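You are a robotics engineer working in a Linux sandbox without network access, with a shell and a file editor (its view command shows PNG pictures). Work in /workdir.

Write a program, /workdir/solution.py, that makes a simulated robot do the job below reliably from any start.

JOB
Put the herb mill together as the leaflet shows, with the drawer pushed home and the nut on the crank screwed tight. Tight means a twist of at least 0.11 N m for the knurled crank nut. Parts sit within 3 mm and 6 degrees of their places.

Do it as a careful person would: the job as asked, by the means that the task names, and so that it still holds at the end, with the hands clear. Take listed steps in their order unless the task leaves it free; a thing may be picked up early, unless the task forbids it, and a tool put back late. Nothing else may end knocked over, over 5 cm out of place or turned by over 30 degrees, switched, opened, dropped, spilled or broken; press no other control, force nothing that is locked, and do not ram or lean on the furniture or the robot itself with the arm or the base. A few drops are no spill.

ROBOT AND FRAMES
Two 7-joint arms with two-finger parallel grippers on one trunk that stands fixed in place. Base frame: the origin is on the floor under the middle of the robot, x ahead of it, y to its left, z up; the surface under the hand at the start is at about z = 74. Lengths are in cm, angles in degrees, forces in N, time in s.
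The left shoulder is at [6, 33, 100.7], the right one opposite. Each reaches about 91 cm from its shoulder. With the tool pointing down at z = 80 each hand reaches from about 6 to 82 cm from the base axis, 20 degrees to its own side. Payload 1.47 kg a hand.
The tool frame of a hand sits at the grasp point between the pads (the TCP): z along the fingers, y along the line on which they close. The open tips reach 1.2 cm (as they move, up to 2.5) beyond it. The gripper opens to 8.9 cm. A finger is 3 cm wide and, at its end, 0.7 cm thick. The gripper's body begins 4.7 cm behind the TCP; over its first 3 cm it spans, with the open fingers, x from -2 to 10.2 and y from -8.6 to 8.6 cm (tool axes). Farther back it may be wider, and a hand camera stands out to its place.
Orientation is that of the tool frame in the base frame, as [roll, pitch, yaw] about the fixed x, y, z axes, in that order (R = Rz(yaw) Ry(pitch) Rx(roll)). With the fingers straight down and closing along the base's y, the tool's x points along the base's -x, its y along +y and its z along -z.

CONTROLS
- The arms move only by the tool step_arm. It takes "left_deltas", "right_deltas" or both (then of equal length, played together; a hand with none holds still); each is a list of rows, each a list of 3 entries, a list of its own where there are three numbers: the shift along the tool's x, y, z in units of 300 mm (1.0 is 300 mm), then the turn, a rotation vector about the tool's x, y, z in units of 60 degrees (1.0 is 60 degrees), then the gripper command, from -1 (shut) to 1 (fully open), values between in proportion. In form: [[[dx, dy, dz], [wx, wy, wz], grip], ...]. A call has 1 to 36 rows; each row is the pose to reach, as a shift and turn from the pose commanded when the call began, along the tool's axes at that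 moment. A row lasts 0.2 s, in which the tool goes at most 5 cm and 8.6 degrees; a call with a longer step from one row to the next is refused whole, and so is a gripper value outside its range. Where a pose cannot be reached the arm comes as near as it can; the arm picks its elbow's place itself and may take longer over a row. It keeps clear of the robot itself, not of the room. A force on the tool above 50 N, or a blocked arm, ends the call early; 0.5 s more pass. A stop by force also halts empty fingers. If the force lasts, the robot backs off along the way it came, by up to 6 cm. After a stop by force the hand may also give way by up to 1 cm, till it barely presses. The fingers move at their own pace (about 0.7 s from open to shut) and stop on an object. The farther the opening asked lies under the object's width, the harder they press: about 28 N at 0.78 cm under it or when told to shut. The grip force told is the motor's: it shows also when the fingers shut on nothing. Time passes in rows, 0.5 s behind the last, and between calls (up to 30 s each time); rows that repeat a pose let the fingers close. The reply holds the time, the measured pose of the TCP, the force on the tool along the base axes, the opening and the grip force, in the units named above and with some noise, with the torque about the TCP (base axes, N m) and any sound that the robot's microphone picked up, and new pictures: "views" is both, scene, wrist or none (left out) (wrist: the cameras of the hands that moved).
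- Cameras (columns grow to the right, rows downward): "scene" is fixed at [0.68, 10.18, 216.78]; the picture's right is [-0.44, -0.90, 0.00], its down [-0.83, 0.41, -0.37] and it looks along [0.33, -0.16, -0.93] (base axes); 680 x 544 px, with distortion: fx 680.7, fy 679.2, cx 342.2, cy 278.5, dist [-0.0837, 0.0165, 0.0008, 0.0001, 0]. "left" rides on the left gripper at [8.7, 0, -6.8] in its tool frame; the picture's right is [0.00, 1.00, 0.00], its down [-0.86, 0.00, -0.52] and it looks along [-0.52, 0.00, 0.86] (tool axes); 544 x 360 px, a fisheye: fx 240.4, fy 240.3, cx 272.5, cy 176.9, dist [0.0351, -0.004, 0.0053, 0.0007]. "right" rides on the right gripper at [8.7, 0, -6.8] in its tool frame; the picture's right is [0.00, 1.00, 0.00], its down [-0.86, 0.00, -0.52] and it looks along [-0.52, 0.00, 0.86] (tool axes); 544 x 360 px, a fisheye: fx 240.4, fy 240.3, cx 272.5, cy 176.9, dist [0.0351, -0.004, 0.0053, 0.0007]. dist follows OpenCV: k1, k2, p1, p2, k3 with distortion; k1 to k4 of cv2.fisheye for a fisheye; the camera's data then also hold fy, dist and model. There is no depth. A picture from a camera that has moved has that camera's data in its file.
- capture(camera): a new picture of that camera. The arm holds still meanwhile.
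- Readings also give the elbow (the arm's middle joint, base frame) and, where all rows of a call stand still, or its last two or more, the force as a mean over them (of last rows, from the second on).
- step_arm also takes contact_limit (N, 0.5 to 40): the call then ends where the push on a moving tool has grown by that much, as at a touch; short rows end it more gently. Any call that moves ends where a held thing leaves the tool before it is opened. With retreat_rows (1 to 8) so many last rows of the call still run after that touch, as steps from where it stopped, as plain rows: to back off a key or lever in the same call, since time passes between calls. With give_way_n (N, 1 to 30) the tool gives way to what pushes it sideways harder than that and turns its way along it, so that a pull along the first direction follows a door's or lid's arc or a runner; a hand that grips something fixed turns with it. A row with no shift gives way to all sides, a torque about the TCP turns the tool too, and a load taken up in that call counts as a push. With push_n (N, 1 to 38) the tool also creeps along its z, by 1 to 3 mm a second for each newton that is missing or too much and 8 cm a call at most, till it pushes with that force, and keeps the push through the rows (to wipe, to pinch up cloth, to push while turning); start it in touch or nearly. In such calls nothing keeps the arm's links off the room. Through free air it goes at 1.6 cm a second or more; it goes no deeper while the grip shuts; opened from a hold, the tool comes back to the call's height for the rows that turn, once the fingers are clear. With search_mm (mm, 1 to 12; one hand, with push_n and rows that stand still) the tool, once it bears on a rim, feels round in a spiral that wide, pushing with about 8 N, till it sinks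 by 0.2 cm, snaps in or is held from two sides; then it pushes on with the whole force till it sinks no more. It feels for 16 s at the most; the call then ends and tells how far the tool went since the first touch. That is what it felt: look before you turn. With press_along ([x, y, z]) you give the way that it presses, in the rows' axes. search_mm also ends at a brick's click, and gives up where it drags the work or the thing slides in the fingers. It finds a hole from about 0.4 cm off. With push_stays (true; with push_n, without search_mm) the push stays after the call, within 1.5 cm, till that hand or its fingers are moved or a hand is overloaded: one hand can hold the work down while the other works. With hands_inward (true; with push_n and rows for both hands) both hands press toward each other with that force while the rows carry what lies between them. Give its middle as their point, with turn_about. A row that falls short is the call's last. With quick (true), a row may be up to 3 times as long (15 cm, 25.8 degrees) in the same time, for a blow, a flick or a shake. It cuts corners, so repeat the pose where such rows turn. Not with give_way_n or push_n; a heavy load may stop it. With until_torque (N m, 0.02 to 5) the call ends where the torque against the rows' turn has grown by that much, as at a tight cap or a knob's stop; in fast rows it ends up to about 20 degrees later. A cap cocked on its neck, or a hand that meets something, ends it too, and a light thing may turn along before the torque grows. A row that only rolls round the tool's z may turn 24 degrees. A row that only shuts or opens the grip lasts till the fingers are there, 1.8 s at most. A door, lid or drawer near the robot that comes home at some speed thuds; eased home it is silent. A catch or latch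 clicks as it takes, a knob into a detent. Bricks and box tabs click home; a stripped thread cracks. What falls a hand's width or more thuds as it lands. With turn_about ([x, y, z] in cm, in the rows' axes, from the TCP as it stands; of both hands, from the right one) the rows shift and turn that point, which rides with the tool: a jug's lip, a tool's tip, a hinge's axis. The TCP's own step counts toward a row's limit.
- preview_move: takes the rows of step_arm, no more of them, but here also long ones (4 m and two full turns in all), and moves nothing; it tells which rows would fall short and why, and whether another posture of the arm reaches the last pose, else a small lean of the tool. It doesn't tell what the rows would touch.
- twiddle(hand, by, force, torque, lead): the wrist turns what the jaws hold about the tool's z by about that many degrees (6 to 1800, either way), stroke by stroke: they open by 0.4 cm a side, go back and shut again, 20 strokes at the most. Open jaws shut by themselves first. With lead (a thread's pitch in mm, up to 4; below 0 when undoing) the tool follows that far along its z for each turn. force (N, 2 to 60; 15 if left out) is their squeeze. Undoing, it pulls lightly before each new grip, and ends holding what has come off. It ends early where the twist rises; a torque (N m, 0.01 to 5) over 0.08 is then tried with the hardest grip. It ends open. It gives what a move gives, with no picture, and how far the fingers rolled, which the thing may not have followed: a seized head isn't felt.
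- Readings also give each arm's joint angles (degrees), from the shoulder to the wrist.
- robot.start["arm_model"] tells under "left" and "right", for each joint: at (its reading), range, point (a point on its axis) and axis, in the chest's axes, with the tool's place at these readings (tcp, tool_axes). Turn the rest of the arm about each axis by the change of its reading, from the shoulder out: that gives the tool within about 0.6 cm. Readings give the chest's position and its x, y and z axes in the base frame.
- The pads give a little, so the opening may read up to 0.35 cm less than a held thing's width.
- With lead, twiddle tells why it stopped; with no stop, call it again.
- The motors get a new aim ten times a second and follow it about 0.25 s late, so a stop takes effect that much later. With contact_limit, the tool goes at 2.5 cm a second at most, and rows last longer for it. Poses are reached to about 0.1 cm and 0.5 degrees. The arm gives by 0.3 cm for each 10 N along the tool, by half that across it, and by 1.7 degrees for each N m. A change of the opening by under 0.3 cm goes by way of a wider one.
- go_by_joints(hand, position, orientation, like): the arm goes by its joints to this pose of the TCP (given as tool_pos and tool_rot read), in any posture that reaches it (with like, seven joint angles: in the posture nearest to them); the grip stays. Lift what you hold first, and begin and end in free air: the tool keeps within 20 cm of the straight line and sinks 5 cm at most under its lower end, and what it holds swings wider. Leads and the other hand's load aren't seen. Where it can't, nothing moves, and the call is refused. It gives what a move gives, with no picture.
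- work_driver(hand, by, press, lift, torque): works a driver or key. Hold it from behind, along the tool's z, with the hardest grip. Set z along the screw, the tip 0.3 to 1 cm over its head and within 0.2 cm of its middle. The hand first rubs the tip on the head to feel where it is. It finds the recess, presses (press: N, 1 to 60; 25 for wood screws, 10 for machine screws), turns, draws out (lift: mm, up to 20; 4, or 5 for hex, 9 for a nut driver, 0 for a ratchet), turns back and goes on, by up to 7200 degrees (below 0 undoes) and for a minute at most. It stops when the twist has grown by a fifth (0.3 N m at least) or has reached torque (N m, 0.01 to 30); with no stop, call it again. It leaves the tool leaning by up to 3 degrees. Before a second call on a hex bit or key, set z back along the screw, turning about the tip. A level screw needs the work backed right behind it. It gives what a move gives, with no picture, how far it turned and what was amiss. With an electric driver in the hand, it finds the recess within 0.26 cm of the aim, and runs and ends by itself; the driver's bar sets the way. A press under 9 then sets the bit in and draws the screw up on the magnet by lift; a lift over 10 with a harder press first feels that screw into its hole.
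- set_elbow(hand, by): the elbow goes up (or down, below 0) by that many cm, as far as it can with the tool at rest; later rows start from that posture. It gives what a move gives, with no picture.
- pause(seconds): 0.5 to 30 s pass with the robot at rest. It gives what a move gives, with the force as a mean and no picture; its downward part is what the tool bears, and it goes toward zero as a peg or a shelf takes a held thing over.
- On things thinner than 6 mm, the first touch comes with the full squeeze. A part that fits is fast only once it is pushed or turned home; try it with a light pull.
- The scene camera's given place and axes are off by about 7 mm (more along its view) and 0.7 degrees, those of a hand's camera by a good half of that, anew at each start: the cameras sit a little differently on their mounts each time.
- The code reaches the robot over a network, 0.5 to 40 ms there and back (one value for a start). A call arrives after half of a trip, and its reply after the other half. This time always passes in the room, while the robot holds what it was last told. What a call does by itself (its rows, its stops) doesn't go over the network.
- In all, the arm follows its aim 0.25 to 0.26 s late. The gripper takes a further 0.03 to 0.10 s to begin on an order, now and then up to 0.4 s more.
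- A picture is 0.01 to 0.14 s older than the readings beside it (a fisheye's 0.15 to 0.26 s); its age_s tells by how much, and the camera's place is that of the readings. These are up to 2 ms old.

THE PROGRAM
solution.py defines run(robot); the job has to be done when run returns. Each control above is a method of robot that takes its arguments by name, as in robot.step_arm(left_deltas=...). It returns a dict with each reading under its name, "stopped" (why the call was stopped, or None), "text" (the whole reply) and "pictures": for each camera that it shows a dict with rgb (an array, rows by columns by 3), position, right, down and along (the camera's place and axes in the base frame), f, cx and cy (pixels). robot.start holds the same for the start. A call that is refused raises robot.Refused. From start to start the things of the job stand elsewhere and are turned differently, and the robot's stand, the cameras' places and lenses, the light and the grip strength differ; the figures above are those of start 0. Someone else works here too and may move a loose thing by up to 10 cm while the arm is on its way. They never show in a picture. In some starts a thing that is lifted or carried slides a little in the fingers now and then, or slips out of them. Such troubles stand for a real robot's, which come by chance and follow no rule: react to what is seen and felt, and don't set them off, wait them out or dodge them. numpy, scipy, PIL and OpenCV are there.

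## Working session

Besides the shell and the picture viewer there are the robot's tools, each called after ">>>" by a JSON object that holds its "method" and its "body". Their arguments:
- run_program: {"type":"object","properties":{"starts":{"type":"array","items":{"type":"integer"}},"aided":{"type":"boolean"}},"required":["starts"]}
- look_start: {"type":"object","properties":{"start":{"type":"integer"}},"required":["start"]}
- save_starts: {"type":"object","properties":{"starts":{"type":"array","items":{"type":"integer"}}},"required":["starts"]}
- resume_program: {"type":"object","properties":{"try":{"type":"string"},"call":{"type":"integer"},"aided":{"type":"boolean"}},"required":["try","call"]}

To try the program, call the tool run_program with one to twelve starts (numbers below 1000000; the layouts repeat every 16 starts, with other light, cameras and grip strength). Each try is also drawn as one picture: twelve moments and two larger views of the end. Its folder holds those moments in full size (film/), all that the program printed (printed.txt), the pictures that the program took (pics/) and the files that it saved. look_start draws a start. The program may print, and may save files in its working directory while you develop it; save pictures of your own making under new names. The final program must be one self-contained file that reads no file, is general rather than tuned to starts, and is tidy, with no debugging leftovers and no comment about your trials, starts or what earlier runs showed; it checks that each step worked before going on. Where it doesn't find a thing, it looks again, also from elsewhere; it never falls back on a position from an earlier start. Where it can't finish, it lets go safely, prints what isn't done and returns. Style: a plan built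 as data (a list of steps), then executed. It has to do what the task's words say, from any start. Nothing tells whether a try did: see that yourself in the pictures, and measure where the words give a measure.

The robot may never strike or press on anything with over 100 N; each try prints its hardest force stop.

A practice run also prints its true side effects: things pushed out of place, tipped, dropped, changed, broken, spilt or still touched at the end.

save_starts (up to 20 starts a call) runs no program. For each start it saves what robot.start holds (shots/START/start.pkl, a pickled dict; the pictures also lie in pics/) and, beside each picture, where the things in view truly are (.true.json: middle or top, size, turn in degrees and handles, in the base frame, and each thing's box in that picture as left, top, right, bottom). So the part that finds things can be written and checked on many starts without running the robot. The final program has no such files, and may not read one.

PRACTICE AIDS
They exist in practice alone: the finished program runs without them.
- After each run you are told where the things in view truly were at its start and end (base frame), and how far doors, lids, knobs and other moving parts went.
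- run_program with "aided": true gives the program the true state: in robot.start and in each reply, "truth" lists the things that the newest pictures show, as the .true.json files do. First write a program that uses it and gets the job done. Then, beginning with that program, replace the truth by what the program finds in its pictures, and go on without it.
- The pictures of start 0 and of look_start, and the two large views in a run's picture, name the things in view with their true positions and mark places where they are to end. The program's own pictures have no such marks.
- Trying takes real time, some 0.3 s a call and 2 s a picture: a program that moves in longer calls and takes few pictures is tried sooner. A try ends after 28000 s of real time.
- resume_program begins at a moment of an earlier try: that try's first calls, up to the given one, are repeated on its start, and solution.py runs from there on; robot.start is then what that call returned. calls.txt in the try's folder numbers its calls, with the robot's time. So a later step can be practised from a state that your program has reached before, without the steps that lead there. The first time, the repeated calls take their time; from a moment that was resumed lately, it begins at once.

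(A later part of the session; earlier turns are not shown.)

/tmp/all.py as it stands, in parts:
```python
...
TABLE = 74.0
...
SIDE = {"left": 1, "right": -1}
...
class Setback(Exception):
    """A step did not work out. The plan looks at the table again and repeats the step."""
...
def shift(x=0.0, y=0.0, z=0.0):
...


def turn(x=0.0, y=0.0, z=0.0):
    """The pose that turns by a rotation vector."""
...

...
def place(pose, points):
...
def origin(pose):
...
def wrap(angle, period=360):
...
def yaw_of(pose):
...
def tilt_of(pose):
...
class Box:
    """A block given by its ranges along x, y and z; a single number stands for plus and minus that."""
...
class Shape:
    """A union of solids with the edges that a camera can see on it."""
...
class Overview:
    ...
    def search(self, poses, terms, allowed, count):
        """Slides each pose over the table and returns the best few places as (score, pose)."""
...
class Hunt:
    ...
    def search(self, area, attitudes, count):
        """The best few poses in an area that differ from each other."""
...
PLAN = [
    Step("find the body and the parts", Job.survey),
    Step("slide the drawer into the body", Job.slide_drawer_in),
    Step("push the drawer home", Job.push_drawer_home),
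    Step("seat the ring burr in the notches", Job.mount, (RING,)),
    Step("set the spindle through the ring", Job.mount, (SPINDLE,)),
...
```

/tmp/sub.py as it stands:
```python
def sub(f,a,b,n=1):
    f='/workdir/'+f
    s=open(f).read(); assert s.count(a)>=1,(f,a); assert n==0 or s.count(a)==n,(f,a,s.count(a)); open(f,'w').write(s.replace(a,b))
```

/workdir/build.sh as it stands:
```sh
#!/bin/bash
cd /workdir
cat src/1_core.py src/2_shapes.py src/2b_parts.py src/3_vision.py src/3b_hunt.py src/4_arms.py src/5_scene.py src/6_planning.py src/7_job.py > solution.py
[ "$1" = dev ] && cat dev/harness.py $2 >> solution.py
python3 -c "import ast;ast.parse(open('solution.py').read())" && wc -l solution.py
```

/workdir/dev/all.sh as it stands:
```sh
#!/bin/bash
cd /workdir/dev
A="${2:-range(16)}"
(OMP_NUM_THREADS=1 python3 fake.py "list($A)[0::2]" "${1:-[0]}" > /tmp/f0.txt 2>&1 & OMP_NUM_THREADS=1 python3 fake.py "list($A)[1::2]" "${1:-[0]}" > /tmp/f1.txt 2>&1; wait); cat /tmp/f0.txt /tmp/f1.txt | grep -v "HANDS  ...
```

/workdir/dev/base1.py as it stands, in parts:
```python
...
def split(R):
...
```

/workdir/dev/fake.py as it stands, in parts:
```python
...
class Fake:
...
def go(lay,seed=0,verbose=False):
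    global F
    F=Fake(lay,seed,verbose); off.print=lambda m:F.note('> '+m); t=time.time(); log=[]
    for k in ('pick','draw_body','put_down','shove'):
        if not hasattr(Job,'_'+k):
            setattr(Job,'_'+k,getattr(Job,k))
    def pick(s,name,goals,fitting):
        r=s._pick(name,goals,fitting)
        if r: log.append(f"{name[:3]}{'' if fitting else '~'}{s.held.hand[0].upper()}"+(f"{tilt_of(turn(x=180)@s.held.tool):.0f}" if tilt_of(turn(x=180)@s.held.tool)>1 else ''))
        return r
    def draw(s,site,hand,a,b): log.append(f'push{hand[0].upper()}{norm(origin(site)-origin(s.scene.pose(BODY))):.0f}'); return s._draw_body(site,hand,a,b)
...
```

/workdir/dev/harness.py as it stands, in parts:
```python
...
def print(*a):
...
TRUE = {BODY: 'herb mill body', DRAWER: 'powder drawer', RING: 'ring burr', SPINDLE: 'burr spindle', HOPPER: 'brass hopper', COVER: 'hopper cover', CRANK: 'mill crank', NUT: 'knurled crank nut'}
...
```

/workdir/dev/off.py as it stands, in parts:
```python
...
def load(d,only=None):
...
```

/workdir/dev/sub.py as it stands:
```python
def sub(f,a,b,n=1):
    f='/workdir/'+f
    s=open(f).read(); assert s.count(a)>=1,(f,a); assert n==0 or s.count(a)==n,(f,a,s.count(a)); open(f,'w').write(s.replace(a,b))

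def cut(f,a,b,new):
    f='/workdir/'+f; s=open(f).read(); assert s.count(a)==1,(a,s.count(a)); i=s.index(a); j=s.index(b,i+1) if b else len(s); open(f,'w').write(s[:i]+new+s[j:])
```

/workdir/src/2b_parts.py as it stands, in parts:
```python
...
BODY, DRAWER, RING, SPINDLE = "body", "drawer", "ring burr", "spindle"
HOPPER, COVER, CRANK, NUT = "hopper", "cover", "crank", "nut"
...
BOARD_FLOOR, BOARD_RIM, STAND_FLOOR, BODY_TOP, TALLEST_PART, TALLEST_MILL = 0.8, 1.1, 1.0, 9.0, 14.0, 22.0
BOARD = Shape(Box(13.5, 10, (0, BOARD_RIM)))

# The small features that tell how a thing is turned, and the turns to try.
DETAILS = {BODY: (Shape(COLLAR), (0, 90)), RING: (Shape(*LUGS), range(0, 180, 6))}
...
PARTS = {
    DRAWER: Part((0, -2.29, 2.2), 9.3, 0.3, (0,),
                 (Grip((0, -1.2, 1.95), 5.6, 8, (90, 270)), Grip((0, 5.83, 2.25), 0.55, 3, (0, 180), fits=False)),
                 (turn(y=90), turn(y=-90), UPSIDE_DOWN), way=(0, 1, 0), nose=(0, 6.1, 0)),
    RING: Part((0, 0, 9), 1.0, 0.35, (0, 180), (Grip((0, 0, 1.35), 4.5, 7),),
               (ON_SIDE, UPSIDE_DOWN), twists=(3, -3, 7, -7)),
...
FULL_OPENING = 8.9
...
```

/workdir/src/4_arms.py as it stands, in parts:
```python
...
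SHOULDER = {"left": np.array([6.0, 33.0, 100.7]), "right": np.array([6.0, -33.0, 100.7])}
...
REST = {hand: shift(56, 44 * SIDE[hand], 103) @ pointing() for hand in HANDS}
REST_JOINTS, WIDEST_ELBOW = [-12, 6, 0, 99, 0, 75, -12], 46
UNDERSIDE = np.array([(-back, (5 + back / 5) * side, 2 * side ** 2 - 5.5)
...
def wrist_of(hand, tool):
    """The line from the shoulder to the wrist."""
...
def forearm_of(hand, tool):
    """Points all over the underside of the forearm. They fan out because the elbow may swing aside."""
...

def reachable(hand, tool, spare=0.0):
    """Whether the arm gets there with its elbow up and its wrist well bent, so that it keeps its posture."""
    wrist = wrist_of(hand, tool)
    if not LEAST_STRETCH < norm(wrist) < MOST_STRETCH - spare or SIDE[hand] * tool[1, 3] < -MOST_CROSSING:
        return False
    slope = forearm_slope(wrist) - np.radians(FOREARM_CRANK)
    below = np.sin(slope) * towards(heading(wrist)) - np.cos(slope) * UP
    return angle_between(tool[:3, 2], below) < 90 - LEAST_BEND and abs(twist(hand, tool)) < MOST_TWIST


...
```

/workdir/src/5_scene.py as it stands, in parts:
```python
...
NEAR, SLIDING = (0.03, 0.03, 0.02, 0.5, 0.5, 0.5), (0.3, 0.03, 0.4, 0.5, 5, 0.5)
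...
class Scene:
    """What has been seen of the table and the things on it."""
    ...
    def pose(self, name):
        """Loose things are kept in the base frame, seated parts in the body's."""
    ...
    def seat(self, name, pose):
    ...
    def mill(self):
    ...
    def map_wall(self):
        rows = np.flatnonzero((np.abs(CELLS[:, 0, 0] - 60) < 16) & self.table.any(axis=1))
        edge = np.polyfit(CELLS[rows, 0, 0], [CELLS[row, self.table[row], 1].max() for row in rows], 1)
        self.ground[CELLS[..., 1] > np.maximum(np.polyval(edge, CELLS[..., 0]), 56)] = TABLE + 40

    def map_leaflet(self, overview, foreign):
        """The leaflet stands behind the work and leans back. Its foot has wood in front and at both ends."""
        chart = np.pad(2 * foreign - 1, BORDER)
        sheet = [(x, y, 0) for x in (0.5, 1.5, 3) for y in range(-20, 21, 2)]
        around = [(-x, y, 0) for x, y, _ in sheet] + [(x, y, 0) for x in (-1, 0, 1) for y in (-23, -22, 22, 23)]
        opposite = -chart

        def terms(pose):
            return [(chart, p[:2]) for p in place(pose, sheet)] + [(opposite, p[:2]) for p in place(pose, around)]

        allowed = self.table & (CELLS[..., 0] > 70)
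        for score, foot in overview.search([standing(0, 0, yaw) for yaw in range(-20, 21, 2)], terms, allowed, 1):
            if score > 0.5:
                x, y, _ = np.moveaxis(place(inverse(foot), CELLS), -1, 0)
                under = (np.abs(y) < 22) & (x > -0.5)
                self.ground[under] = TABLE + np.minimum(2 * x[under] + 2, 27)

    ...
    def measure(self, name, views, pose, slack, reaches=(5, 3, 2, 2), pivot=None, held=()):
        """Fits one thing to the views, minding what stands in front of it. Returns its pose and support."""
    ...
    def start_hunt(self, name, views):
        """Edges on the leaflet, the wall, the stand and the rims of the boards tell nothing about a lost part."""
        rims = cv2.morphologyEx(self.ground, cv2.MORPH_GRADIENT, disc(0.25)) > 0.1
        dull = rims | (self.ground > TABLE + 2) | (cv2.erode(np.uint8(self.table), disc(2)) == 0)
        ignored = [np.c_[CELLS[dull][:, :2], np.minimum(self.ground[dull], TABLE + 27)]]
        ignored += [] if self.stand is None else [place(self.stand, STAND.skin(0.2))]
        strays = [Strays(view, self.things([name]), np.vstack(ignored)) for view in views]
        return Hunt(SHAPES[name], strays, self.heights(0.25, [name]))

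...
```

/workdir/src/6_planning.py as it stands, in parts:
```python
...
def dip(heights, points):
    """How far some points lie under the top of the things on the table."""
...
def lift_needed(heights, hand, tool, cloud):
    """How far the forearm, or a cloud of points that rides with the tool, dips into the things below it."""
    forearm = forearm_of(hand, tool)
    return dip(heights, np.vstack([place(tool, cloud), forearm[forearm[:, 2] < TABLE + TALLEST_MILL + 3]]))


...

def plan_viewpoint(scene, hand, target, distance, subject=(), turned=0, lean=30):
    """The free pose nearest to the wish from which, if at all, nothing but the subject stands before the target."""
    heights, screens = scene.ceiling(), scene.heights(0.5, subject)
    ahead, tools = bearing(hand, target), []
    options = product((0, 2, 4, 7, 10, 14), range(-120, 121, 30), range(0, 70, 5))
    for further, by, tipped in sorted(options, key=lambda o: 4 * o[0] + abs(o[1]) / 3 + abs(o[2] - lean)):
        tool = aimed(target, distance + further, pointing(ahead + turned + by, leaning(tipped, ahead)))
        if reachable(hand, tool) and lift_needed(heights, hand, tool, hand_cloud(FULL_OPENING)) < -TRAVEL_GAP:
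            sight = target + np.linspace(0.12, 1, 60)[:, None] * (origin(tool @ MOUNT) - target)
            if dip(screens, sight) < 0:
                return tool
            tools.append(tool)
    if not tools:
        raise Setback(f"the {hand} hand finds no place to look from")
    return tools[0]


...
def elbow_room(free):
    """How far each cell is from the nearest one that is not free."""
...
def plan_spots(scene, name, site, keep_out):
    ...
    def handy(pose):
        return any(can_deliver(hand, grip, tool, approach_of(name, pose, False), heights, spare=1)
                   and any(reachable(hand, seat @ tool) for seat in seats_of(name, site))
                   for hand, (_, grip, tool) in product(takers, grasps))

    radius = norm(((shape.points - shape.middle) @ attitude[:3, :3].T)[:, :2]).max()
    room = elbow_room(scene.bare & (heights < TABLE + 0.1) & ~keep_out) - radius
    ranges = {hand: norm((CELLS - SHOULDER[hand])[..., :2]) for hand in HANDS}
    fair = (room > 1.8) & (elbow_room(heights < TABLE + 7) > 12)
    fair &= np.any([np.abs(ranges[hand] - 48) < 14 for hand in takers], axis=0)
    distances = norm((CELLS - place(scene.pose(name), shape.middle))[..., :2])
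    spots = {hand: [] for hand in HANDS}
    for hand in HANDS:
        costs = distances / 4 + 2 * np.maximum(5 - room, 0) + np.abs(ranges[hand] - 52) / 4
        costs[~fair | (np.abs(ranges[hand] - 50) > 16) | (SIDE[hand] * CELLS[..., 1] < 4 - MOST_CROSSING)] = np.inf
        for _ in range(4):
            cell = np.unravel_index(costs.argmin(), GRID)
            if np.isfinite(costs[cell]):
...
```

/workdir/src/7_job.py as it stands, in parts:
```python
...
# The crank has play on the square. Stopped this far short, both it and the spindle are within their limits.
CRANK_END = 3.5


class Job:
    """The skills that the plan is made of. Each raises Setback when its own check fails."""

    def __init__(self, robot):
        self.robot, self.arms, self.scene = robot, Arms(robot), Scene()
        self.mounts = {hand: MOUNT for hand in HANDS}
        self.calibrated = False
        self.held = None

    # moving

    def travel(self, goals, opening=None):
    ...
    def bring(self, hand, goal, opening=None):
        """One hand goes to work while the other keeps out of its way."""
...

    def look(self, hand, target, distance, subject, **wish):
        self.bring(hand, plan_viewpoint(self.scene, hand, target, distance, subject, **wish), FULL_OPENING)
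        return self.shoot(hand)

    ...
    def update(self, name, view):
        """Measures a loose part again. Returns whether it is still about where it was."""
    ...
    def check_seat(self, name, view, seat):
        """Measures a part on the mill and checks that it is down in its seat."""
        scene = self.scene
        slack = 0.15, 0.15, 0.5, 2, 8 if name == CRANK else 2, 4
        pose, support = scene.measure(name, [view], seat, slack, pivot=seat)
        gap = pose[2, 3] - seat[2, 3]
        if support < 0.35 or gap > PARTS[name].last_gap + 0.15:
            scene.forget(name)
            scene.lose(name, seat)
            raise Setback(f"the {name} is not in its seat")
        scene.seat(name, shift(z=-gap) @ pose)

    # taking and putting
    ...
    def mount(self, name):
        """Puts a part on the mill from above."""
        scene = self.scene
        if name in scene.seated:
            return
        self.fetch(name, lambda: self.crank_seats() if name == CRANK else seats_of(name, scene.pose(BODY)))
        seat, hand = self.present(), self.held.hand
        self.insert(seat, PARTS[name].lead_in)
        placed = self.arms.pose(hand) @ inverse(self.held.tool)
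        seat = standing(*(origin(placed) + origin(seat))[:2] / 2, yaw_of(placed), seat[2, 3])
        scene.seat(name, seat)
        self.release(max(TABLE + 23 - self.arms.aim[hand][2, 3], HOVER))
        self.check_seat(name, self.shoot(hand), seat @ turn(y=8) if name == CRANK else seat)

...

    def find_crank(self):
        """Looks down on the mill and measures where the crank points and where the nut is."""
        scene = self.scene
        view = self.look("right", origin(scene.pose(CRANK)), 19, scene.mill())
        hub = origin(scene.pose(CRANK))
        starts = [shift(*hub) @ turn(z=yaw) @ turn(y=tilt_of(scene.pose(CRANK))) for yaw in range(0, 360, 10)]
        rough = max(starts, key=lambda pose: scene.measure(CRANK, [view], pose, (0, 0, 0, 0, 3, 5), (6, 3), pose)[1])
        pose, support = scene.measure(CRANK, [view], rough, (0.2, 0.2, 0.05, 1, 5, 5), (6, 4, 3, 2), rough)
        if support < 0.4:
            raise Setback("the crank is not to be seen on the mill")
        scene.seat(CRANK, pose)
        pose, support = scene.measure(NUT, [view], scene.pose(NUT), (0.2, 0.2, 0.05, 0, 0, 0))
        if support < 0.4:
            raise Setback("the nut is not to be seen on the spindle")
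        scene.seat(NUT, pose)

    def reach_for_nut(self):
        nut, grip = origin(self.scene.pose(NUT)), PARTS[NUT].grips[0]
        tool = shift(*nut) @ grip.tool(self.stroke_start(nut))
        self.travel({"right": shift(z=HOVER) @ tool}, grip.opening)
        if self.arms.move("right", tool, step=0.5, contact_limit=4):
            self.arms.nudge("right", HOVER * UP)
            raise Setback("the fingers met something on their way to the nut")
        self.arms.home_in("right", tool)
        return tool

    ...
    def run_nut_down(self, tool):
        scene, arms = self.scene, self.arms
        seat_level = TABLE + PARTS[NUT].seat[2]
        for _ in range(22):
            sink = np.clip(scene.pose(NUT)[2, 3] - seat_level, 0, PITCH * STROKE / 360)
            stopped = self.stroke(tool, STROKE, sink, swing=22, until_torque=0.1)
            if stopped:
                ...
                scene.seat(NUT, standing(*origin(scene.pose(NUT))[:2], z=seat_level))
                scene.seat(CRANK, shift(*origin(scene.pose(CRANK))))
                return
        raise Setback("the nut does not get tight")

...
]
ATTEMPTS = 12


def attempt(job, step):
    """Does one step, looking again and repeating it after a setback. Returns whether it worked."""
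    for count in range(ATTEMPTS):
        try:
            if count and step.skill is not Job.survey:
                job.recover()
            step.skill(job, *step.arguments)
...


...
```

```bash
cd /workdir/dev && python3 - <<'EOF'
from sub import sub, cut

# wall clearance
sub('src/2b_parts.py',"BOARD = Shape(Box(13.5, 10, (0, BOARD_RIM)))\n","BOARD = Shape(Box(13.5, 10, (0, BOARD_RIM)))\nLEAFLET_TOP, WALL_TOP = 27, 40\n")
sub('src/5_scene.py',"56)] = TABLE + 40","56)] = TABLE + WALL_TOP")
sub('src/5_scene.py',"np.minimum(2 * x[under] + 2, 27)","np.minimum(2 * x[under] + 2, LEAFLET_TOP)")
sub('src/5_scene.py',"np.minimum(self.ground[dull], TABLE + 27)]","np.minimum(self.ground[dull], TABLE + LEAFLET_TOP)]")
sub('src/4_arms.py',"REST_JOINTS, WIDEST_ELBOW = [-12, 6, 0, 99, 0, 75, -12], 46","REST_JOINTS, WIDEST_ELBOW, WRIST_BULGE = [-12, 6, 0, 99, 0, 75, -12], 46, 13")
sub('src/4_arms.py','''def reachable(hand, tool, spare=0.0):''','''def flank_of(hand, tool):
    """The point to which the wrist bulges sideways, set so high that only the wall can be in its way."""
    x, y, _ = SHOULDER[hand] + wrist_of(hand, tool)
    return x, y + SIDE[hand] * WRIST_BULGE, TABLE + LEAFLET_TOP + 3


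def reachable(hand, tool, spare=0.0):''')
sub('src/6_planning.py','''    """How far the forearm, or a cloud of points that rides with the tool, dips into the things below it."""
    forearm = forearm_of(hand, tool)
    return dip(heights, np.vstack([place(tool, cloud), forearm[forearm[:, 2] < TABLE + TALLEST_MILL + 3]]))
''','''    """How far the arm, or a cloud of points that rides with the tool, dips into the things on the table."""
    forearm = forearm_of(hand, tool)
    low = forearm[forearm[:, 2] < TABLE + TALLEST_MILL + 3]
    return dip(heights, np.vstack([place(tool, cloud), low, flank_of(hand, tool)]))
''')
sub('src/6_planning.py','''    fair = (room > 1.8) & (elbow_room(heights < TABLE + 7) > 12)
''','''    fair = (room > 1.8) & (elbow_room(heights < TABLE + 7) > 12) & (elbow_room(heights < TABLE + WALL_TOP) > 24)
''')

# seats and the crank
sub('src/7_job.py','''CRANK_END = 3.5
''','''CRANK_END = 3.5

# Until the nut is tight, the weight of the knob tilts the crank by this much.
CRANK_SAG = 8

# When a step fails again and again, the cameras look from elsewhere: turned and leant by this much more.
SIDESTEPS = ((0, 0), (45, -15), (-45, 15), (-45, -15), (45, 15), (0, -25))
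''')
sub('src/7_job.py',"        self.held = None\n\n    # moving","        self.held = None\n        self.sidestep = SIDESTEPS[0]\n\n    # moving")
sub('src/7_job.py','''    def look(self, hand, target, distance, subject, **wish):
        self.bring(hand, plan_viewpoint(self.scene, hand, target, distance, subject, **wish), FULL_OPENING)
''','''    def look(self, hand, target, distance, subject, turned=0, lean=30):
        turned, lean = np.add((turned, lean), self.sidestep)
        self.bring(hand, plan_viewpoint(self.scene, hand, target, distance, subject, turned, lean), FULL_OPENING)
''')
sub('src/6_planning.py',"def plan_viewpoint(scene, hand, target, distance, subject=(), turned=0, lean=30):","def plan_viewpoint(scene, hand, target, distance, subject, turned, lean):")
sub('src/7_job.py','''        gap = pose[2, 3] - seat[2, 3]
        if support < 0.35 or gap > PARTS[name].last_gap + 0.15:
''','''        if support < 0.35 or pose[2, 3] - seat[2, 3] > PARTS[name].last_gap + 0.15:
''')
sub('src/7_job.py',"        scene.seat(name, shift(z=-gap) @ pose)\n","        scene.seat(name, shift(*origin(seat) - origin(pose)) @ pose)\n")
sub('src/7_job.py',"seat @ turn(y=8) if name == CRANK else seat","seat @ turn(y=CRANK_SAG) if name == CRANK else seat")
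cut('src/7_job.py',"    def find_crank(self):","    def reach_for_nut(self):",'''    def find_crank(self):
        """Looks down on the mill and measures where the nut is and where the crank points from under it."""
        scene = self.scene
        view = self.look("right", place(scene.pose(BODY), PARTS[CRANK].seat), 19, scene.mill())
        nut, support = scene.measure(NUT, [view], scene.pose(NUT), (0.3, 0.3, 0.05, 0, 0, 0), (8, 5, 3, 2, 2))
        if support < 0.4:
            raise Setback("the nut is not to be seen on the spindle")
        scene.seat(NUT, nut)
        hub = shift(*origin(nut)[:2], TABLE + PARTS[CRANK].seat[2])
        starts = [hub @ turn(z=yaw) @ turn(y=CRANK_SAG / 2) for yaw in range(0, 360, 10)]
        fits = [scene.measure(CRANK, [view], pose, (0.1, 0.1, 0.05, 1, 3, 5), (8, 5, 3, 2), pose) for pose in starts]
        crank, support = max(fits, key=lambda found: found[1])
        if support < 0.3:
            raise Setback("the crank is not to be seen on the mill")
        scene.seat(CRANK, crank)

''')
sub('src/7_job.py',"                scene.seat(CRANK, shift(*origin(scene.pose(CRANK))))\n","")
sub('src/7_job.py','''    for count in range(ATTEMPTS):
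        try:
''','''    for count in range(ATTEMPTS):
        job.sidestep = SIDESTEPS[count // 2]
        try:
''')
sub('src/7_job.py',"ATTEMPTS = 12\n","ATTEMPTS = 2 * len(SIDESTEPS)\n")
EOF
cd /workdir && ./build.sh dev && awk 'length>120' src/*.py; grep -n "plan_viewpoint" dev/*.py src/*.py | cut -c1-140
cat > dev/t35.py <<'EOF'
from t32 import *
class J(Job):
    def __init__(s,scene,v): s.scene=scene; s.v=v
    def look(s,*a,**k): return s.v
rows=[]
for d in sorted(glob.glob('/workdir/runs/02[124]_start*')):
    if not os.path.exists(d+'/rec.pkl'): continue
    M=pickle.load(open(d+'/meas.pkl','rb'))
    V,mounts=load(d,lambda i,r:'find_crank' in r.get('tag',''))
    for v in V[:3]:
        m=[m for m in M if m[0]==v.call and m[1]=='find_crank' and m[2]==CRANK]
        if not m: continue
        m=m[0]; s=Scene(); s.poses,s.seated,s.stand=dict(m[6]),dict(m[7]),m[9]; mounts.update(m[8])
        t=v.truth[TRUE[CRANK]]
        try: J(s,v).find_crank()
        except Setback as e: print(d[-8:],v.call,e,t['tilt'],flush=True); continue
        p=s.pose(CRANK); sup=s.measure(CRANK,[v],p,NEAR,(2,))[1]
        rows.append((t['tilt'],sup,wrap(yaw_of(p)-t['yaw']),tilt_of(p)))
        if t['tilt']>20: print('FALSE',d[-8:],v.call,rows[-1])
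R=np.array(rows,float); print(len(R),'min',R.min(0)); print('max',R.max(0)); print('std tight',R[R[:,0]<3].std(0))
EOF
cd dev; (OMP_NUM_THREADS=1 python3 t35.py > /tmp/t35.txt 2>&1 &); sleep 280; cat /tmp/t35.txt
```

```text
2268 solution.py
src/6_planning.py:52:def plan_viewpoint(scene, hand, target, distance, subject, turned, lean):
src/7_job.py:108:        self.bring(hand, plan_viewpoint(self.scene, hand, target, distance, subject, turned, lean), FULL_OPENING)
start126 373 the crank is not to be seen on the mill 90
start126 390 the crank is not to be seen on the mill 90
start126 408 the crank is not to be seen on the mill 90
75 min [ 0.    0.49 -1.24  0.09]
max [9.   0.82 1.07 9.66]
std tight [0.24 0.07 0.47 2.49]
```

```bash
cd /workdir/dev && python3 - <<'EOF'
from sub import sub
sub('dev/fake.py',"    F=Fake(lay,seed,verbose); off.print","    if os.environ.get('SIDE'): off.SIDESTEPS=6*(SIDESTEPS[1+(lay+seed)%5],)\n    F=Fake(lay,seed,verbose); off.print")
EOF
(FAST=1 DROP=0.35 ./all.sh '[0]' > /tmp/new0.txt 2>&1; SIDE=1 DROP=0.25 ./all.sh '[1]' > /tmp/new1.txt 2>&1) & 
sleep 560; cat /tmp/new0.txt | grep -v "dropped\|settled\|displaced" | cut -c1-220
```

```text
L0 s0 t=803 calls=272 pics=97 cpu=28 err=0.07 crank=4 site=(47,0) sep=99 pushR10 dra~L draL draL rinR spiL spiL70 hopR covR craR craL nutR
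L2 s0 t=896 calls=312 pics=105 cpu=62 err=0.07 crank=4 site=(51,5) sep=99 cra~L pushL9 dra~L draR draL rinL spiL hopR hopR hop~R148 hop~R45 hopL covR craL nutR
L4 s0 t=820 calls=289 pics=98 cpu=93 err=0.07 crank=4 site=(59,-4) sep=99 rin~R dra~R8 draL rinL rin~R180 rin~L148 rinL spiL hopR covR craR nutR nut~R8 nutR
L6 s0 t=853 calls=285 pics=100 cpu=107 err=0.07 crank=3 site=(54,-3) sep=99 dra~L draR rin~L16 rinL rin~R148 rin~L148 rin~L70 rinL spiL hopL covR craR nutR
L8 s0 t=765 calls=272 pics=92 cpu=34 err=0.07 crank=4 site=(43,10) sep=99 dra~L dra~L draR rinL spiL hopL covR covR craL cra~L craR nut~R16 nutR
L10 s0 t=894 calls=295 pics=106 cpu=51 err=0.07 crank=4 site=(51,9) sep=99 hop~L pushL9 draL rinL spiL spi~L90 spiR70 spi~R110 spiL70 hopR covR craR nutR
L12 s0 t=765 calls=263 pics=91 cpu=66 err=0.07 crank=4 site=(45,-0) sep=99 draL rin~L8 rin~L164 rinL spiL hopR covR cra~R craR craR nutR
L14 s0 t=907 calls=322 pics=108 cpu=67 err=0.07 crank=4 site=(51,10) sep=99 dra~L cra~L pushL19 draL draL rin~L16 rinL spiL hopR cov~R16 covR craR nutR nut~R122 nut~R nutR
L1 s0 t=925 calls=312 pics=109 cpu=39 err=0.07 crank=3 site=(57,0) sep=99 pushR12 draL rin~L24 rinL rinR spiL spi~L90 spi~L90 spiR70 hopR cov~R8 covR cra~R16 craL nutR
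L3 s0 t=919 calls=298 pics=104 cpu=40 err=0.07 crank=4 site=(58,-1) sep=99 hop~R draL rinL spiL spi~L90 spiR70 spiL70 spi~L110 spiL70 hopL covR cra~L8 craR nutR
L5 s0 t=895 calls=298 pics=105 cpu=151 err=0.07 crank=4 site=(51,9) sep=99 pushL10 draL rin~L8 rinL spiL hopR cov~L8 covR cov~L148 cov~R110 cov~R148 covR craL nutR
L7 s0 t=977 calls=329 pics=114 cpu=104 err=0.07 crank=4 site=(53,7) sep=99 rin~L cra~L pushL21 draL rinL spiL spiL70 hopR cov~L24 cov~R122 cov~L110 cov~R110 covR craR nut~R8 nutR
L9 s0 t=871 calls=295 pics=105 cpu=50 err=0.07 crank=4 site=(57,-1) sep=99 rin~R pushR9 draL rinL rinR spiL spiL70 hopR covR craR cra~R90 cra~L70 craL nutR
L11 s0 t=889 calls=299 pics=105 cpu=76 err=0.07 crank=4 site=(55,-4) sep=99 pushR12 draL dra~R draR rin~L16 rin~L148 rin~R70 rinL spiL hopR covR cra~R craR nutR
L13 s0 t=789 calls=289 pics=91 cpu=33 err=0.07 crank=4 site=(55,3) sep=99 cra~L pushL18 draL dra~L draL rin~L8 rinL spiL hop~R24 hopR covR craL craL nutR
L15 s0 t=781 calls=270 pics=95 cpu=27 err=0.07 crank=4 site=(47,13) sep=99 pushL9 draL draL rinL spiL hopR hopR covR craR cra~L craL nutR
```

```bash
cd /workdir && cat > dev/x_side.py <<'EOF'

_ALL = SIDESTEPS[1:]; _attempt = attempt
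def attempt(job, step):
    global SIDESTEPS
    k = (PLAN.index(step) + int(abs(sum(job.robot.start['left_tool_pos'])) * 100)) % 5
    SIDESTEPS = 2 * (_ALL[k],) + _ALL[1:]
    print(' SIDESTEP', step.task, _ALL[k])
    return _attempt(job, step)
EOF
./build.sh dev dev/x_side.py; sleep 400; cat /tmp/new1.txt | grep -v "dropped\|settled\|displaced" | cut -c1-220; cat /tmp/f0.txt /tmp/f1.txt | grep -v "dropped\|settled\|displaced\|elbow y\|slipped out of the fingers$" | cut -c1-220
```

```text
2276 solution.py
L0 s1 t=670 calls=251 pics=72 cpu=38 err=0.07 crank=4 site=(47,0) sep=1 cov~R pushR10 dra~L draL rinR spiL hopR hopR covR craR nutR
       WALL elb (11, 'push_drawer_home/descend/bring/park/travel', [56.0, 41.0, 103.0])
L2 s1 t=747 calls=273 pics=86 cpu=42 err=0.07 crank=4 site=(51,5) sep=1 cra~L pushL9 dra~L draR dra~L draR rinL rinL spiL hopR covR craL nutR
L4 s1 t=599 calls=226 pics=64 cpu=33 err=0.07 crank=4 site=(59,-4) sep=2 rin~R dra~R8 draL rinL spiL hopR covR craR nutR nutR
L6 s1 t=515 calls=210 pics=53 cpu=27 err=0.07 crank=3 site=(54,-3) sep=2 dra~L draR rin~L16 rinL spiL hopL covR craR nutR
L8 s1 t=571 calls=218 pics=62 cpu=30 err=0.07 crank=4 site=(43,10) sep=1 dra~L draR rinL spiL hopL covR craL nut~R16 nutR
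L10 s1 t=848 calls=294 pics=102 cpu=59 err=0.07 crank=4 site=(47,14) sep=1 pushL12 draL dra~L draL rinL rinL spiL hopL covR craR cra~R122 craL nutR
L12 s1 t=720 calls=265 pics=80 cpu=45 err=0.07 crank=4 site=(45,4) sep=1 draL rin~L8 rinL spiL hopR covR covR cra~R craR nutR nut~R nutR
L14 s1 t=969 calls=343 pics=107 cpu=156 err=0.07 crank=4 site=(51,10) sep=1 dra~L cra~L pushL19 draL dra~L draR rin~L16 rinL spiL hopR cov~R16 covR cov~L148 cov~R148 cov~R110 covR craR nutR
L1 s1 t=714 calls=266 pics=76 cpu=37 err=0.07 crank=4 site=(57,0) sep=2 pushR12 draL rin~L24 rinL spiL hopR cov~R8 covR covL cra~R16 craL nutR
L3 s1 t=928 calls=315 pics=105 cpu=92 err=0.07 crank=4 site=(58,-1) sep=2 hop~R draL rinL rin~R122 rin~L70 rinR spiL hopL covR covR cra~L8 craR cra~L122 craR nutR
L5 s1 t=933 calls=330 pics=102 cpu=126 err=0.07 crank=4 site=(49,11) sep=1 pushL8 draL rin~L8 rinL spiL hopR hop~R148 hop~R70 hopR cov~L8 covR cra~L craR nutR nut~R122 nut~L70 nutR
L7 s1 t=892 calls=314 pics=104 cpu=85 err=0.07 crank=4 site=(53,7) sep=1 rin~L cra~L pushL21 draL rinL spiL hopR cov~L24 covR cov~L148 covL covL craR nut~R8 nutR
L9 s1 t=865 calls=283 pics=102 cpu=56 err=0.07 crank=4 site=(57,-1) sep=2 rin~R pushR9 draL rinL spiL spi~R90 spi~L110 spiL70 hopR covR craR nutR
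L11 s1 t=526 calls=212 pics=56 cpu=35 err=0.07 crank=4 site=(53,-8) sep=2 pushR13 draL rinR spiL hopR covR cra~R craR nutR
```

>>> {"method": "run_program", "body": {"starts": [177,176,164,169,166], "aided": true}}

```text
start 177: the program ran to its end; ended at 719 s after 382 calls; force stops 0; side effects: none; picture: runs/025_start177/film.png
truly, at the start (base frame, cm): herb mill body middle [69.5, -0.9, 78.8], turned -131.0 degrees; powder drawer middle [64.7, 31.3, 77.0], turned -89.0 degrees; ring burr middle [76.4, 27.1, 75.8], turned -9.0 degrees; burr spindle middle [69.6, 15.9, 81.4], turned -89.0 degrees; brass hopper middle [53.6, -15.2, 76.8], turned -85.0 degrees; hopper cover middle [77.6, -32.1, 75.2], turned 82.0 degrees; mill crank middle [77.0, -20.9, 75.9], turned 91.0 degrees; knurled crank nut middle [72.1, -45.3, 75.7], turned 132.0 degrees; crank board middle [62.4, -36.0, 74.5], turned -83.0 degrees
truly, at the end (base frame, cm): herb mill body middle [58.0, -0.5, 78.8], turned -132.0 degrees; powder drawer middle [56.3, 1.1, 78.4], turned -132.0 degrees; ring burr middle [57.9, -0.5, 84.1], turned 47.0 degrees; brass hopper middle [57.9, -0.5, 87.0], turned -82.0 degrees; hopper cover middle [57.9, -0.5, 90.4], turned 173.0 degrees; mill crank middle [55.6, -3.3, 93.6], turned -129.0 degrees; knurled crank nut middle [57.9, -0.5, 93.6], turned 177.0 degrees; crank board middle [62.4, -36.0, 74.5], turned -83.0 degrees; burr board middle [64.9, 23.8, 75.5], turned -89.0 degrees
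[719] The herb mill is put together.

start 176: the program ran to its end; ended at 644 s after 352 calls; force stops 0; side effects: none; picture: runs/025_start176/film.png
truly, at the start (base frame, cm): herb mill body middle [58.1, -1.8, 78.8], turned 71.0 degrees; powder drawer middle [62.0, 29.5, 77.0], turned -90.0 degrees; ring burr middle [36.7, 8.2, 75.1], turned -85.0 degrees; burr spindle middle [66.6, 14.0, 81.4], turned -90.0 degrees; brass hopper middle [57.2, -15.6, 76.8], turned -14.0 degrees; hopper cover middle [45.7, -18.0, 75.2], turned 97.0 degrees; mill crank middle [40.4, -39.0, 75.9], turned 28.0 degrees; knurled crank nut middle [57.2, -32.8, 75.7], turned 138.0 degrees; crank board middle [61.1, -35.2, 74.5], turned -87.0 degrees; burr board middle [62.1, 22.0, 75.5], turned -90.0 degrees
truly, at the end (base frame, cm): herb mill body middle [48.3, 0.3, 78.8], turned 70.0 degrees; powder drawer middle [50.4, -0.6, 78.4], turned 70.0 degrees; ring burr middle [48.3, 0.3, 84.1], turned -109.0 degrees; brass hopper middle [48.3, 0.3, 87.0], turned 10.0 degrees; hopper cover middle [48.3, 0.3, 90.4], turned 124.0 degrees; mill crank middle [49.3, 3.9, 93.6], turned 74.0 degrees; knurled crank nut middle [48.3, 0.3, 93.6], turned -132.0 degrees; crank board middle [61.1, -35.2, 74.5], turned -87.0 degrees; burr board middle [62.0, 22.0, 75.5], turned -90.0 degrees; mill leaflet middle [88.4, -24.8, 87.3], turned -84.0 degrees
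[644] The herb mill is put together.

start 164: the program ran to its end; ended at 761 s after 408 calls; force stops 0; side effects: none; picture: runs/025_start164/film.png
truly, at the start (base frame, cm): herb mill body middle [58.7, -3.7, 78.8], turned -68.0 degrees; powder drawer middle [72.4, 2.4, 76.2], turned -180.0 degrees; ring burr middle [42.8, -13.1, 75.1], turned -1.0 degrees; burr spindle middle [67.7, 20.8, 81.4], turned -65.0 degrees; brass hopper middle [65.1, -18.9, 76.8], turned 62.0 degrees; hopper cover middle [42.6, -27.6, 75.2], turned 77.0 degrees; mill crank middle [38.7, -49.3, 75.9], turned 33.0 degrees; knurled crank nut middle [66.2, -48.3, 75.7], turned -65.0 degrees; burr board middle [60.2, 26.1, 75.5], turned -65.0 degrees
truly, at the end (base frame, cm): herb mill body middle [58.7, -3.7, 78.8], turned -68.0 degrees; powder drawer middle [56.6, -4.5, 78.4], turned -68.0 degrees; ring burr middle [58.7, -3.7, 84.1], turned 111.0 degrees; brass hopper middle [58.7, -3.7, 87.0], turned 83.0 degrees; hopper cover middle [58.7, -3.8, 90.4], turned 100.0 degrees; mill crank middle [60.3, -7.1, 93.6], turned -65.0 degrees; knurled crank nut middle [58.7, -3.7, 93.6], turned -105.0 degrees; crank board middle [61.8, -39.8, 74.5], turned -90.0 degrees; burr board middle [60.2, 26.1, 75.5], turned -65.0 degrees
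[356] put the crank on the square: the crank slipped out of the fingers
[420] put the crank on the square: the crank slipped out of the fingers
[761] The herb mill is put together.

start 169: the program ran to its end; ended at 617 s after 330 calls; force stops 0; side effects: none; picture: runs/025_start169/film.png
truly, at the start (base frame, cm): herb mill body middle [65.8, -7.1, 78.8], turned -58.0 degrees; powder drawer middle [57.7, 32.3, 77.0], turned -152.0 degrees; ring burr middle [47.6, -6.1, 75.1], turned 21.0 degrees; burr spindle middle [64.5, 17.7, 81.4], turned -75.0 degrees; brass hopper middle [46.1, -52.1, 76.8], turned -20.0 degrees; hopper cover middle [67.0, -39.0, 76.0], turned -98.0 degrees; mill crank middle [61.2, -24.1, 76.7], turned 140.0 degrees; knurled crank nut middle [43.0, -26.8, 74.9], turned 20.0 degrees; crank board middle [62.2, -32.5, 74.5], turned -90.0 degrees; burr board middle [58.1, 24.3, 75.5], turned -75.0 degrees
truly, at the end (base frame, cm): herb mill body middle [58.3, -2.2, 78.8], turned -61.0 degrees; powder drawer middle [56.3, -3.3, 78.4], turned -61.0 degrees; ring burr middle [58.3, -2.1, 84.1], turned 119.0 degrees; brass hopper middle [58.3, -2.1, 87.0], turned 50.0 degrees; hopper cover middle [58.3, -2.2, 90.4], turned -65.0 degrees; mill crank middle [60.3, -5.3, 93.6], turned -58.0 degrees; knurled crank nut middle [58.4, -2.2, 93.6], turned 36.0 degrees; crank board middle [62.2, -32.5, 74.5], turned -90.0 degrees; burr board middle [58.1, 24.3, 75.5], turned -75.0 degrees; mill leaflet middle [89.1, -27.9, 87.3], turned -84.0 degrees
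[617] The herb mill is put together.

start 166: the program ran to its end; ended at 1028 s after 554 calls; force stops 0; side effects: none; picture: runs/025_start166/film.png
truly, at the start (base frame, cm): herb mill body middle [53.5, -3.1, 78.8], turned 51.0 degrees; powder drawer middle [59.4, 33.5, 77.0], turned -92.0 degrees; ring burr middle [70.9, 22.3, 75.7], turned -69.0 degrees; burr spindle middle [63.5, 17.8, 81.4], turned -92.0 degrees; brass hopper middle [68.2, 5.1, 76.8], turned 71.0 degrees; hopper cover middle [62.8, -28.6, 76.0], turned 179.0 degrees; mill crank middle [43.9, -30.0, 75.9], turned -47.0 degrees; knurled crank nut middle [61.9, -37.0, 75.7], turned 74.0 degrees; crank board middle [60.8, -29.7, 74.5], turned -91.0 degrees; burr board middle [59.3, 26.0, 75.5], turned -92.0 degrees
truly, at the end (base frame, cm): herb mill body middle [53.5, -3.1, 78.8], turned 51.0 degrees; powder drawer middle [55.2, -4.6, 78.4], turned 51.0 degrees; ring burr middle [53.6, -3.2, 84.1], turned -128.0 degrees; brass hopper middle [53.5, -3.1, 87.0], turned 88.0 degrees; hopper cover middle [53.5, -3.2, 90.4], turned -130.0 degrees; mill crank middle [55.6, -0.1, 93.6], turned 56.0 degrees; knurled crank nut middle [53.5, -3.2, 93.6], turned -108.0 degrees; crank board middle [60.8, -29.7, 74.5], turned -91.0 degrees; burr board middle [59.3, 26.0, 75.5], turned -92.0 degrees; mill leaflet middle [88.7, -26.5, 87.3], turned -99.0 degrees
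[107] slide the drawer into the body: the drawer is no longer where it was
[264] seat the ring burr in the notches: the ring burr slipped out of the fingers
[382] put the hopper on: the hopper slipped out of the fingers
[599] put the crank on the square: the crank slipped out of the fingers
[1028] The herb mill is put together.
```

```bash
cd /workdir && python3 - <<'EOF'
import glob,re,collections,numpy as np
S=collections.defaultdict(list)
for f in sorted(glob.glob('runs/025_*/log.txt')):
    for l in open(f):
        m=re.search(r'measure (\w+) ([a-z ]+?) (\d\.\d\d) .*moved \[([^]]*)\]',l)
        if m and m[1]!='check_in_hand': S[m[1],m[2]].append(float(m[3]))
for k in sorted(S): a=np.sort(S[k]); print(k,len(a),a[:5],np.median(a))
EOF
grep -h "leant\|blocked\|thud\|crack" runs/025_*/log.txt | cut -c1-220; cd dev; sed -i "s#runs/02\[124\]_start\*#runs/025_start*#" t31.py; python3 t31.py; grep -v "dropped\|settled\|displaced" /tmp/new1.txt | grep -v "^L" | head; grep -c "^L" /tmp/new1.txt; grep "^L1[35]" /tmp/new1.txt; grep -h "WALL" /tmp/f0.txt /tmp/f1.txt
```

```text
('check_body', 'body') 37 [0.48 0.56 0.62 0.63 0.63] 0.74
('check_seat', 'cover') 5 [0.69 0.69 0.74 0.74 0.75] 0.74
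('check_seat', 'crank') 5 [0.62 0.66 0.7  0.71 0.74] 0.7
('check_seat', 'hopper') 5 [0.73 0.74 0.77 0.78 0.82] 0.77
('check_seat', 'ring burr') 5 [0.78 0.79 0.83 0.84 0.87] 0.83
('check_seat', 'spindle') 5 [0.67 0.69 0.71 0.71 0.73] 0.71
('find_crank', 'crank') 720 [0.06 0.06 0.06 0.07 0.07] 0.16
('find_crank', 'nut') 20 [0.66 0.7  0.72 0.73 0.74] 0.77
('inspect', 'cover') 5 [0.67 0.74 0.75 0.75 0.75] 0.75
('inspect', 'crank') 5 [0.56 0.62 0.63 0.66 0.66] 0.63
('inspect', 'hopper') 5 [0.67 0.7  0.72 0.79 0.81] 0.72
('inspect', 'nut') 5 [0.73 0.78 0.78 0.8  0.83] 0.78
('push_drawer_home', 'drawer') 5 [0.6  0.71 0.74 0.76 0.77] 0.74
('study_body', 'body') 3 [0.71 0.73 0.74] 0.73
('update', 'cover') 12 [0.7  0.73 0.74 0.75 0.86] 0.875
('update', 'crank') 18 [0.57 0.68 0.7  0.73 0.73] 0.765
('update', 'drawer') 18 [0.14 0.53 0.65 0.66 0.69] 0.765
('update', 'hopper') 14 [0.48 0.7  0.71 0.73 0.75] 0.785
('update', 'nut') 10 [0.78 0.79 0.79 0.81 0.82] 0.825
('update', 'ring burr') 16 [0.62 0.66 0.69 0.7  0.71] 0.725
('update', 'spindle') 10 [0.58 0.67 0.7  0.71 0.72] 0.725
025_start164 wall y at x=15,45,75 [58.5 58.5 58.5] wrist (np.float64(42.5), 48, 128, 405, 'inspect/look/park') elbow (np.float64(44.3), 110)
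025_start166 wall y at x=15,45,75 [63.1 63.3 63.6] wrist (np.float64(42.5), 49, 128, 292, 'recover/survey/park') elbow (np.float64(42.5), 69)
025_start169 wall y at x=15,45,75 [58.3 58.2 58.2] wrist (np.float64(42.7), 49, 128, 330, 'clear_hands/park') elbow (np.float64(40.2), 17)
025_start176 wall y at x=15,45,75 [62.4 62.7 63. ] wrist (np.float64(44.5), 49, 128, 100, 'glance/look/park') elbow (np.float64(44.4), 100)
025_start177 wall y at x=15,45,75 [64.9 64.6 64.2] wrist (np.float64(42.9), 48, 128, 50, 'look_around/look/park') elbow (np.float64(37.7), 17)
       WALL elb (11, 'push_drawer_home/descend/park', [56.0, 41.0, 103.0])
       HIT left hand ring burr in mount/fetch/set_aside/put_down
       HIT left hand ring burr in mount/fetch/set_aside/put_down/check_hold
16
L13 s1 t=745 calls=263 pics=88 cpu=37 err=0.07 crank=4 site=(55,3) sep=2 cra~L pushL18 draL rin~L8 rin~L70 rinL spiL hop~R24 hopR covR craL nutR
L15 s1 t=823 calls=273 pics=98 cpu=41 err=0.07 crank=4 site=(48,13) sep=1 pushL13 dra~L draL rinL spiL spi~R135 spiR70 hopR covR craR nutR
       WALL elb (11, 'push_drawer_home/descend/bring/park/travel', [56.0, 41.0, 103.0])
```

```bash
cd /workdir && for r in 177 176 164 169 166; do echo == $r; grep -h "SIDESTEP turn\|measure find_crank nut\|twid" runs/025_start$r/log.txt | cut -c1-260; done
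```

```text
== 177
[ 494 #272]    measure find_crank nut 0.79 [57.91 -0.6  93.47] yaw -0.0 tilt 0.0 moved [-0.03 -0.12  0.03] err [-0.09 -0.1   0.07 -0.  ] truetilt 0
[ 615 #333]       twid tighten_nut/run_nut_down {'hand': 'right', 'by': 720, 'force': 15, 'torque': 0.15, 'lead': 1.25} r [57.74 -0.37 95.86] F[-0.6, 0.4, 0.4] w4.24 ['fingers rolled: 38.0', 'strokes: 2', 'stopped: the twist at the wrist rose to the torque ask
[ 620 #337]  SIDESTEP turn the crank to the side (-45, -15)
[ 629 #340]    measure find_crank nut 0.74 [57.89 -0.44 92.71] yaw -0.0 tilt 0.0 moved [-0.02  0.16  0.03] err [-0.01 -0.04  0.01 -0.  ] truetilt 0
[ 655 #352]    measure find_crank nut 0.72 [57.92 -0.5  92.74] yaw -0.0 tilt 0.0 moved [ 0.03 -0.06  0.03] err [-0.08 -0.1   0.04 -0.  ] truetilt 0
[ 677 #364]    measure find_crank nut 0.75 [57.86 -0.53 92.76] yaw -0.0 tilt 0.0 moved [-0.06 -0.03  0.03] err [-0.04 -0.03  0.06 -0.  ] truetilt 0
[ 698 #376]    measure find_crank nut 0.82 [57.9  -0.55 92.78] yaw -0.0 tilt 0.0 moved [ 0.03 -0.03  0.02] err [-0.   -0.05  0.08 -0.  ] truetilt 0
== 176
[ 445 #250]    measure find_crank nut 0.79 [48.41  0.22 93.46] yaw -0.0 tilt 0.0 moved [-0.04  0.1   0.02] err [ 0.01  0.02  0.06 -0.  ] truetilt 1
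[ 572 #315]       twid tighten_nut/run_nut_down {'hand': 'right', 'by': 720, 'force': 15, 'torque': 0.15, 'lead': 1.25} r [48.35  0.2  95.7 ] F[0.3, 0.5, 1.2] w4.18 ['fingers rolled: 28.0', 'strokes: 2', 'stopped: the twist at the wrist rose to the torque aske
[ 577 #319]  SIDESTEP turn the crank to the side (45, -15)
[ 586 #322]    measure find_crank nut 0.75 [48.3   0.23 92.69] yaw -0.0 tilt 0.0 moved [-0.12  0.01  0.01] err [-0.   -0.07 -0.01 -0.  ] truetilt 0
[ 605 #334]    measure find_crank nut 0.77 [48.27  0.27 92.7 ] yaw -0.0 tilt 0.0 moved [-0.03  0.04  0.01] err [-0.03 -0.03 -0.   -0.  ] truetilt 0
[ 623 #346]    measure find_crank nut 0.77 [48.27  0.32 92.71] yaw -0.0 tilt 0.0 moved [0.   0.05 0.01] err [-0.03  0.02  0.01 -0.  ] truetilt 0
== 164
[ 554 #306]    measure find_crank nut 0.84 [58.72 -3.76 93.47] yaw -0.0 tilt 0.0 moved [ 0.03 -0.05  0.03] err [ 0.02 -0.06  0.07 -0.  ] truetilt 0
[ 678 #370]       twid tighten_nut/run_nut_down {'hand': 'right', 'by': 720, 'force': 15, 'torque': 0.15, 'lead': 1.25} r [58.68 -3.71 95.73] F[0.1, -0.7, 0.6] w4.19 ['fingers rolled: 18.0', 'strokes: 2', 'stopped: the twist at the wrist rose to the torque ask
[ 683 #374]  SIDESTEP turn the crank to the side (45, 15)
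[ 694 #377]    measure find_crank nut 0.80 [58.71 -3.72 92.7 ] yaw -0.0 tilt 0.0 moved [-0.    0.03  0.02] err [ 0.01 -0.02 -0.   -0.  ] truetilt 0
[ 719 #389]    measure find_crank nut 0.82 [58.69 -3.75 92.72] yaw -0.0 tilt 0.0 moved [-0.03 -0.02  0.03] err [-0.01  0.05  0.02 -0.  ] truetilt 0
[ 737 #401]    measure find_crank nut 0.81 [58.72 -3.72 92.72] yaw -0.0 tilt 0.0 moved [0.03 0.02 0.  ] err [ 0.02 -0.02  0.02 -0.  ] truetilt 0
== 169
[ 416 #235]    measure find_crank nut 0.74 [58.25 -2.15 93.45] yaw -0.0 tilt 0.0 moved [ 0.   -0.17  0.01] err [-0.05  0.05  0.05 -0.  ] truetilt 0
[ 537 #295]       twid tighten_nut/run_nut_down {'hand': 'right', 'by': 720, 'force': 15, 'torque': 0.15, 'lead': 1.25} r [58.11 -2.18 95.73] F[-0.3, 0.4, -0.3] w4.27 ['fingers rolled: 31.0', 'strokes: 2', 'stopped: the twist at the wrist rose to the torque as
[ 542 #299]  SIDESTEP turn the crank to the side (-45, 15)
[ 551 #302]    measure find_crank nut 0.70 [58.27 -2.18 92.7 ] yaw -0.0 tilt 0.0 moved [ 0.02 -0.03  0.02] err [-0.03  0.02 -0.   -0.  ] truetilt 0
[ 575 #314]    measure find_crank nut 0.66 [58.33 -2.2  92.72] yaw -0.0 tilt 0.0 moved [ 0.06 -0.03  0.02] err [-0.07 -0.    0.02 -0.  ] truetilt 0
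[ 595 #323]    measure find_crank nut 0.73 [58.36 -2.18 92.72] yaw 0.0 tilt 0.0 moved [0.03 0.02 0.01] err [-0.04  0.02  0.02  0.  ] truetilt 0
== 166
[ 851 #469]    measure find_crank nut 0.77 [53.43 -3.13 93.47] yaw -0.0 tilt 0.0 moved [-0.04 -0.33  0.03] err [-0.07 -0.03  0.07 -0.  ] truetilt 0
[ 969 #529]       twid tighten_nut/run_nut_down {'hand': 'right', 'by': 720, 'force': 15, 'torque': 0.15, 'lead': 1.25} r [53.45 -3.1  95.76] F[0.1, 0.0, -0.1] w4.14 ['fingers rolled: 18.0', 'strokes: 2', 'stopped: the twist at the wrist rose to the torque ask
[ 974 #533]  SIDESTEP turn the crank to the side (45, -15)
[ 985 #536]    measure find_crank nut 0.80 [53.44 -3.18 92.69] yaw -0.0 tilt 0.0 moved [ 0.01 -0.05  0.01] err [-0.06 -0.08 -0.01 -0.  ] truetilt 0
[1006 #548]    measure find_crank nut 0.78 [53.45 -3.24 92.7 ] yaw -0.0 tilt 0.0 moved [ 0.02 -0.06  0.01] err [-0.05 -0.04 -0.   -0.  ] truetilt 0
```

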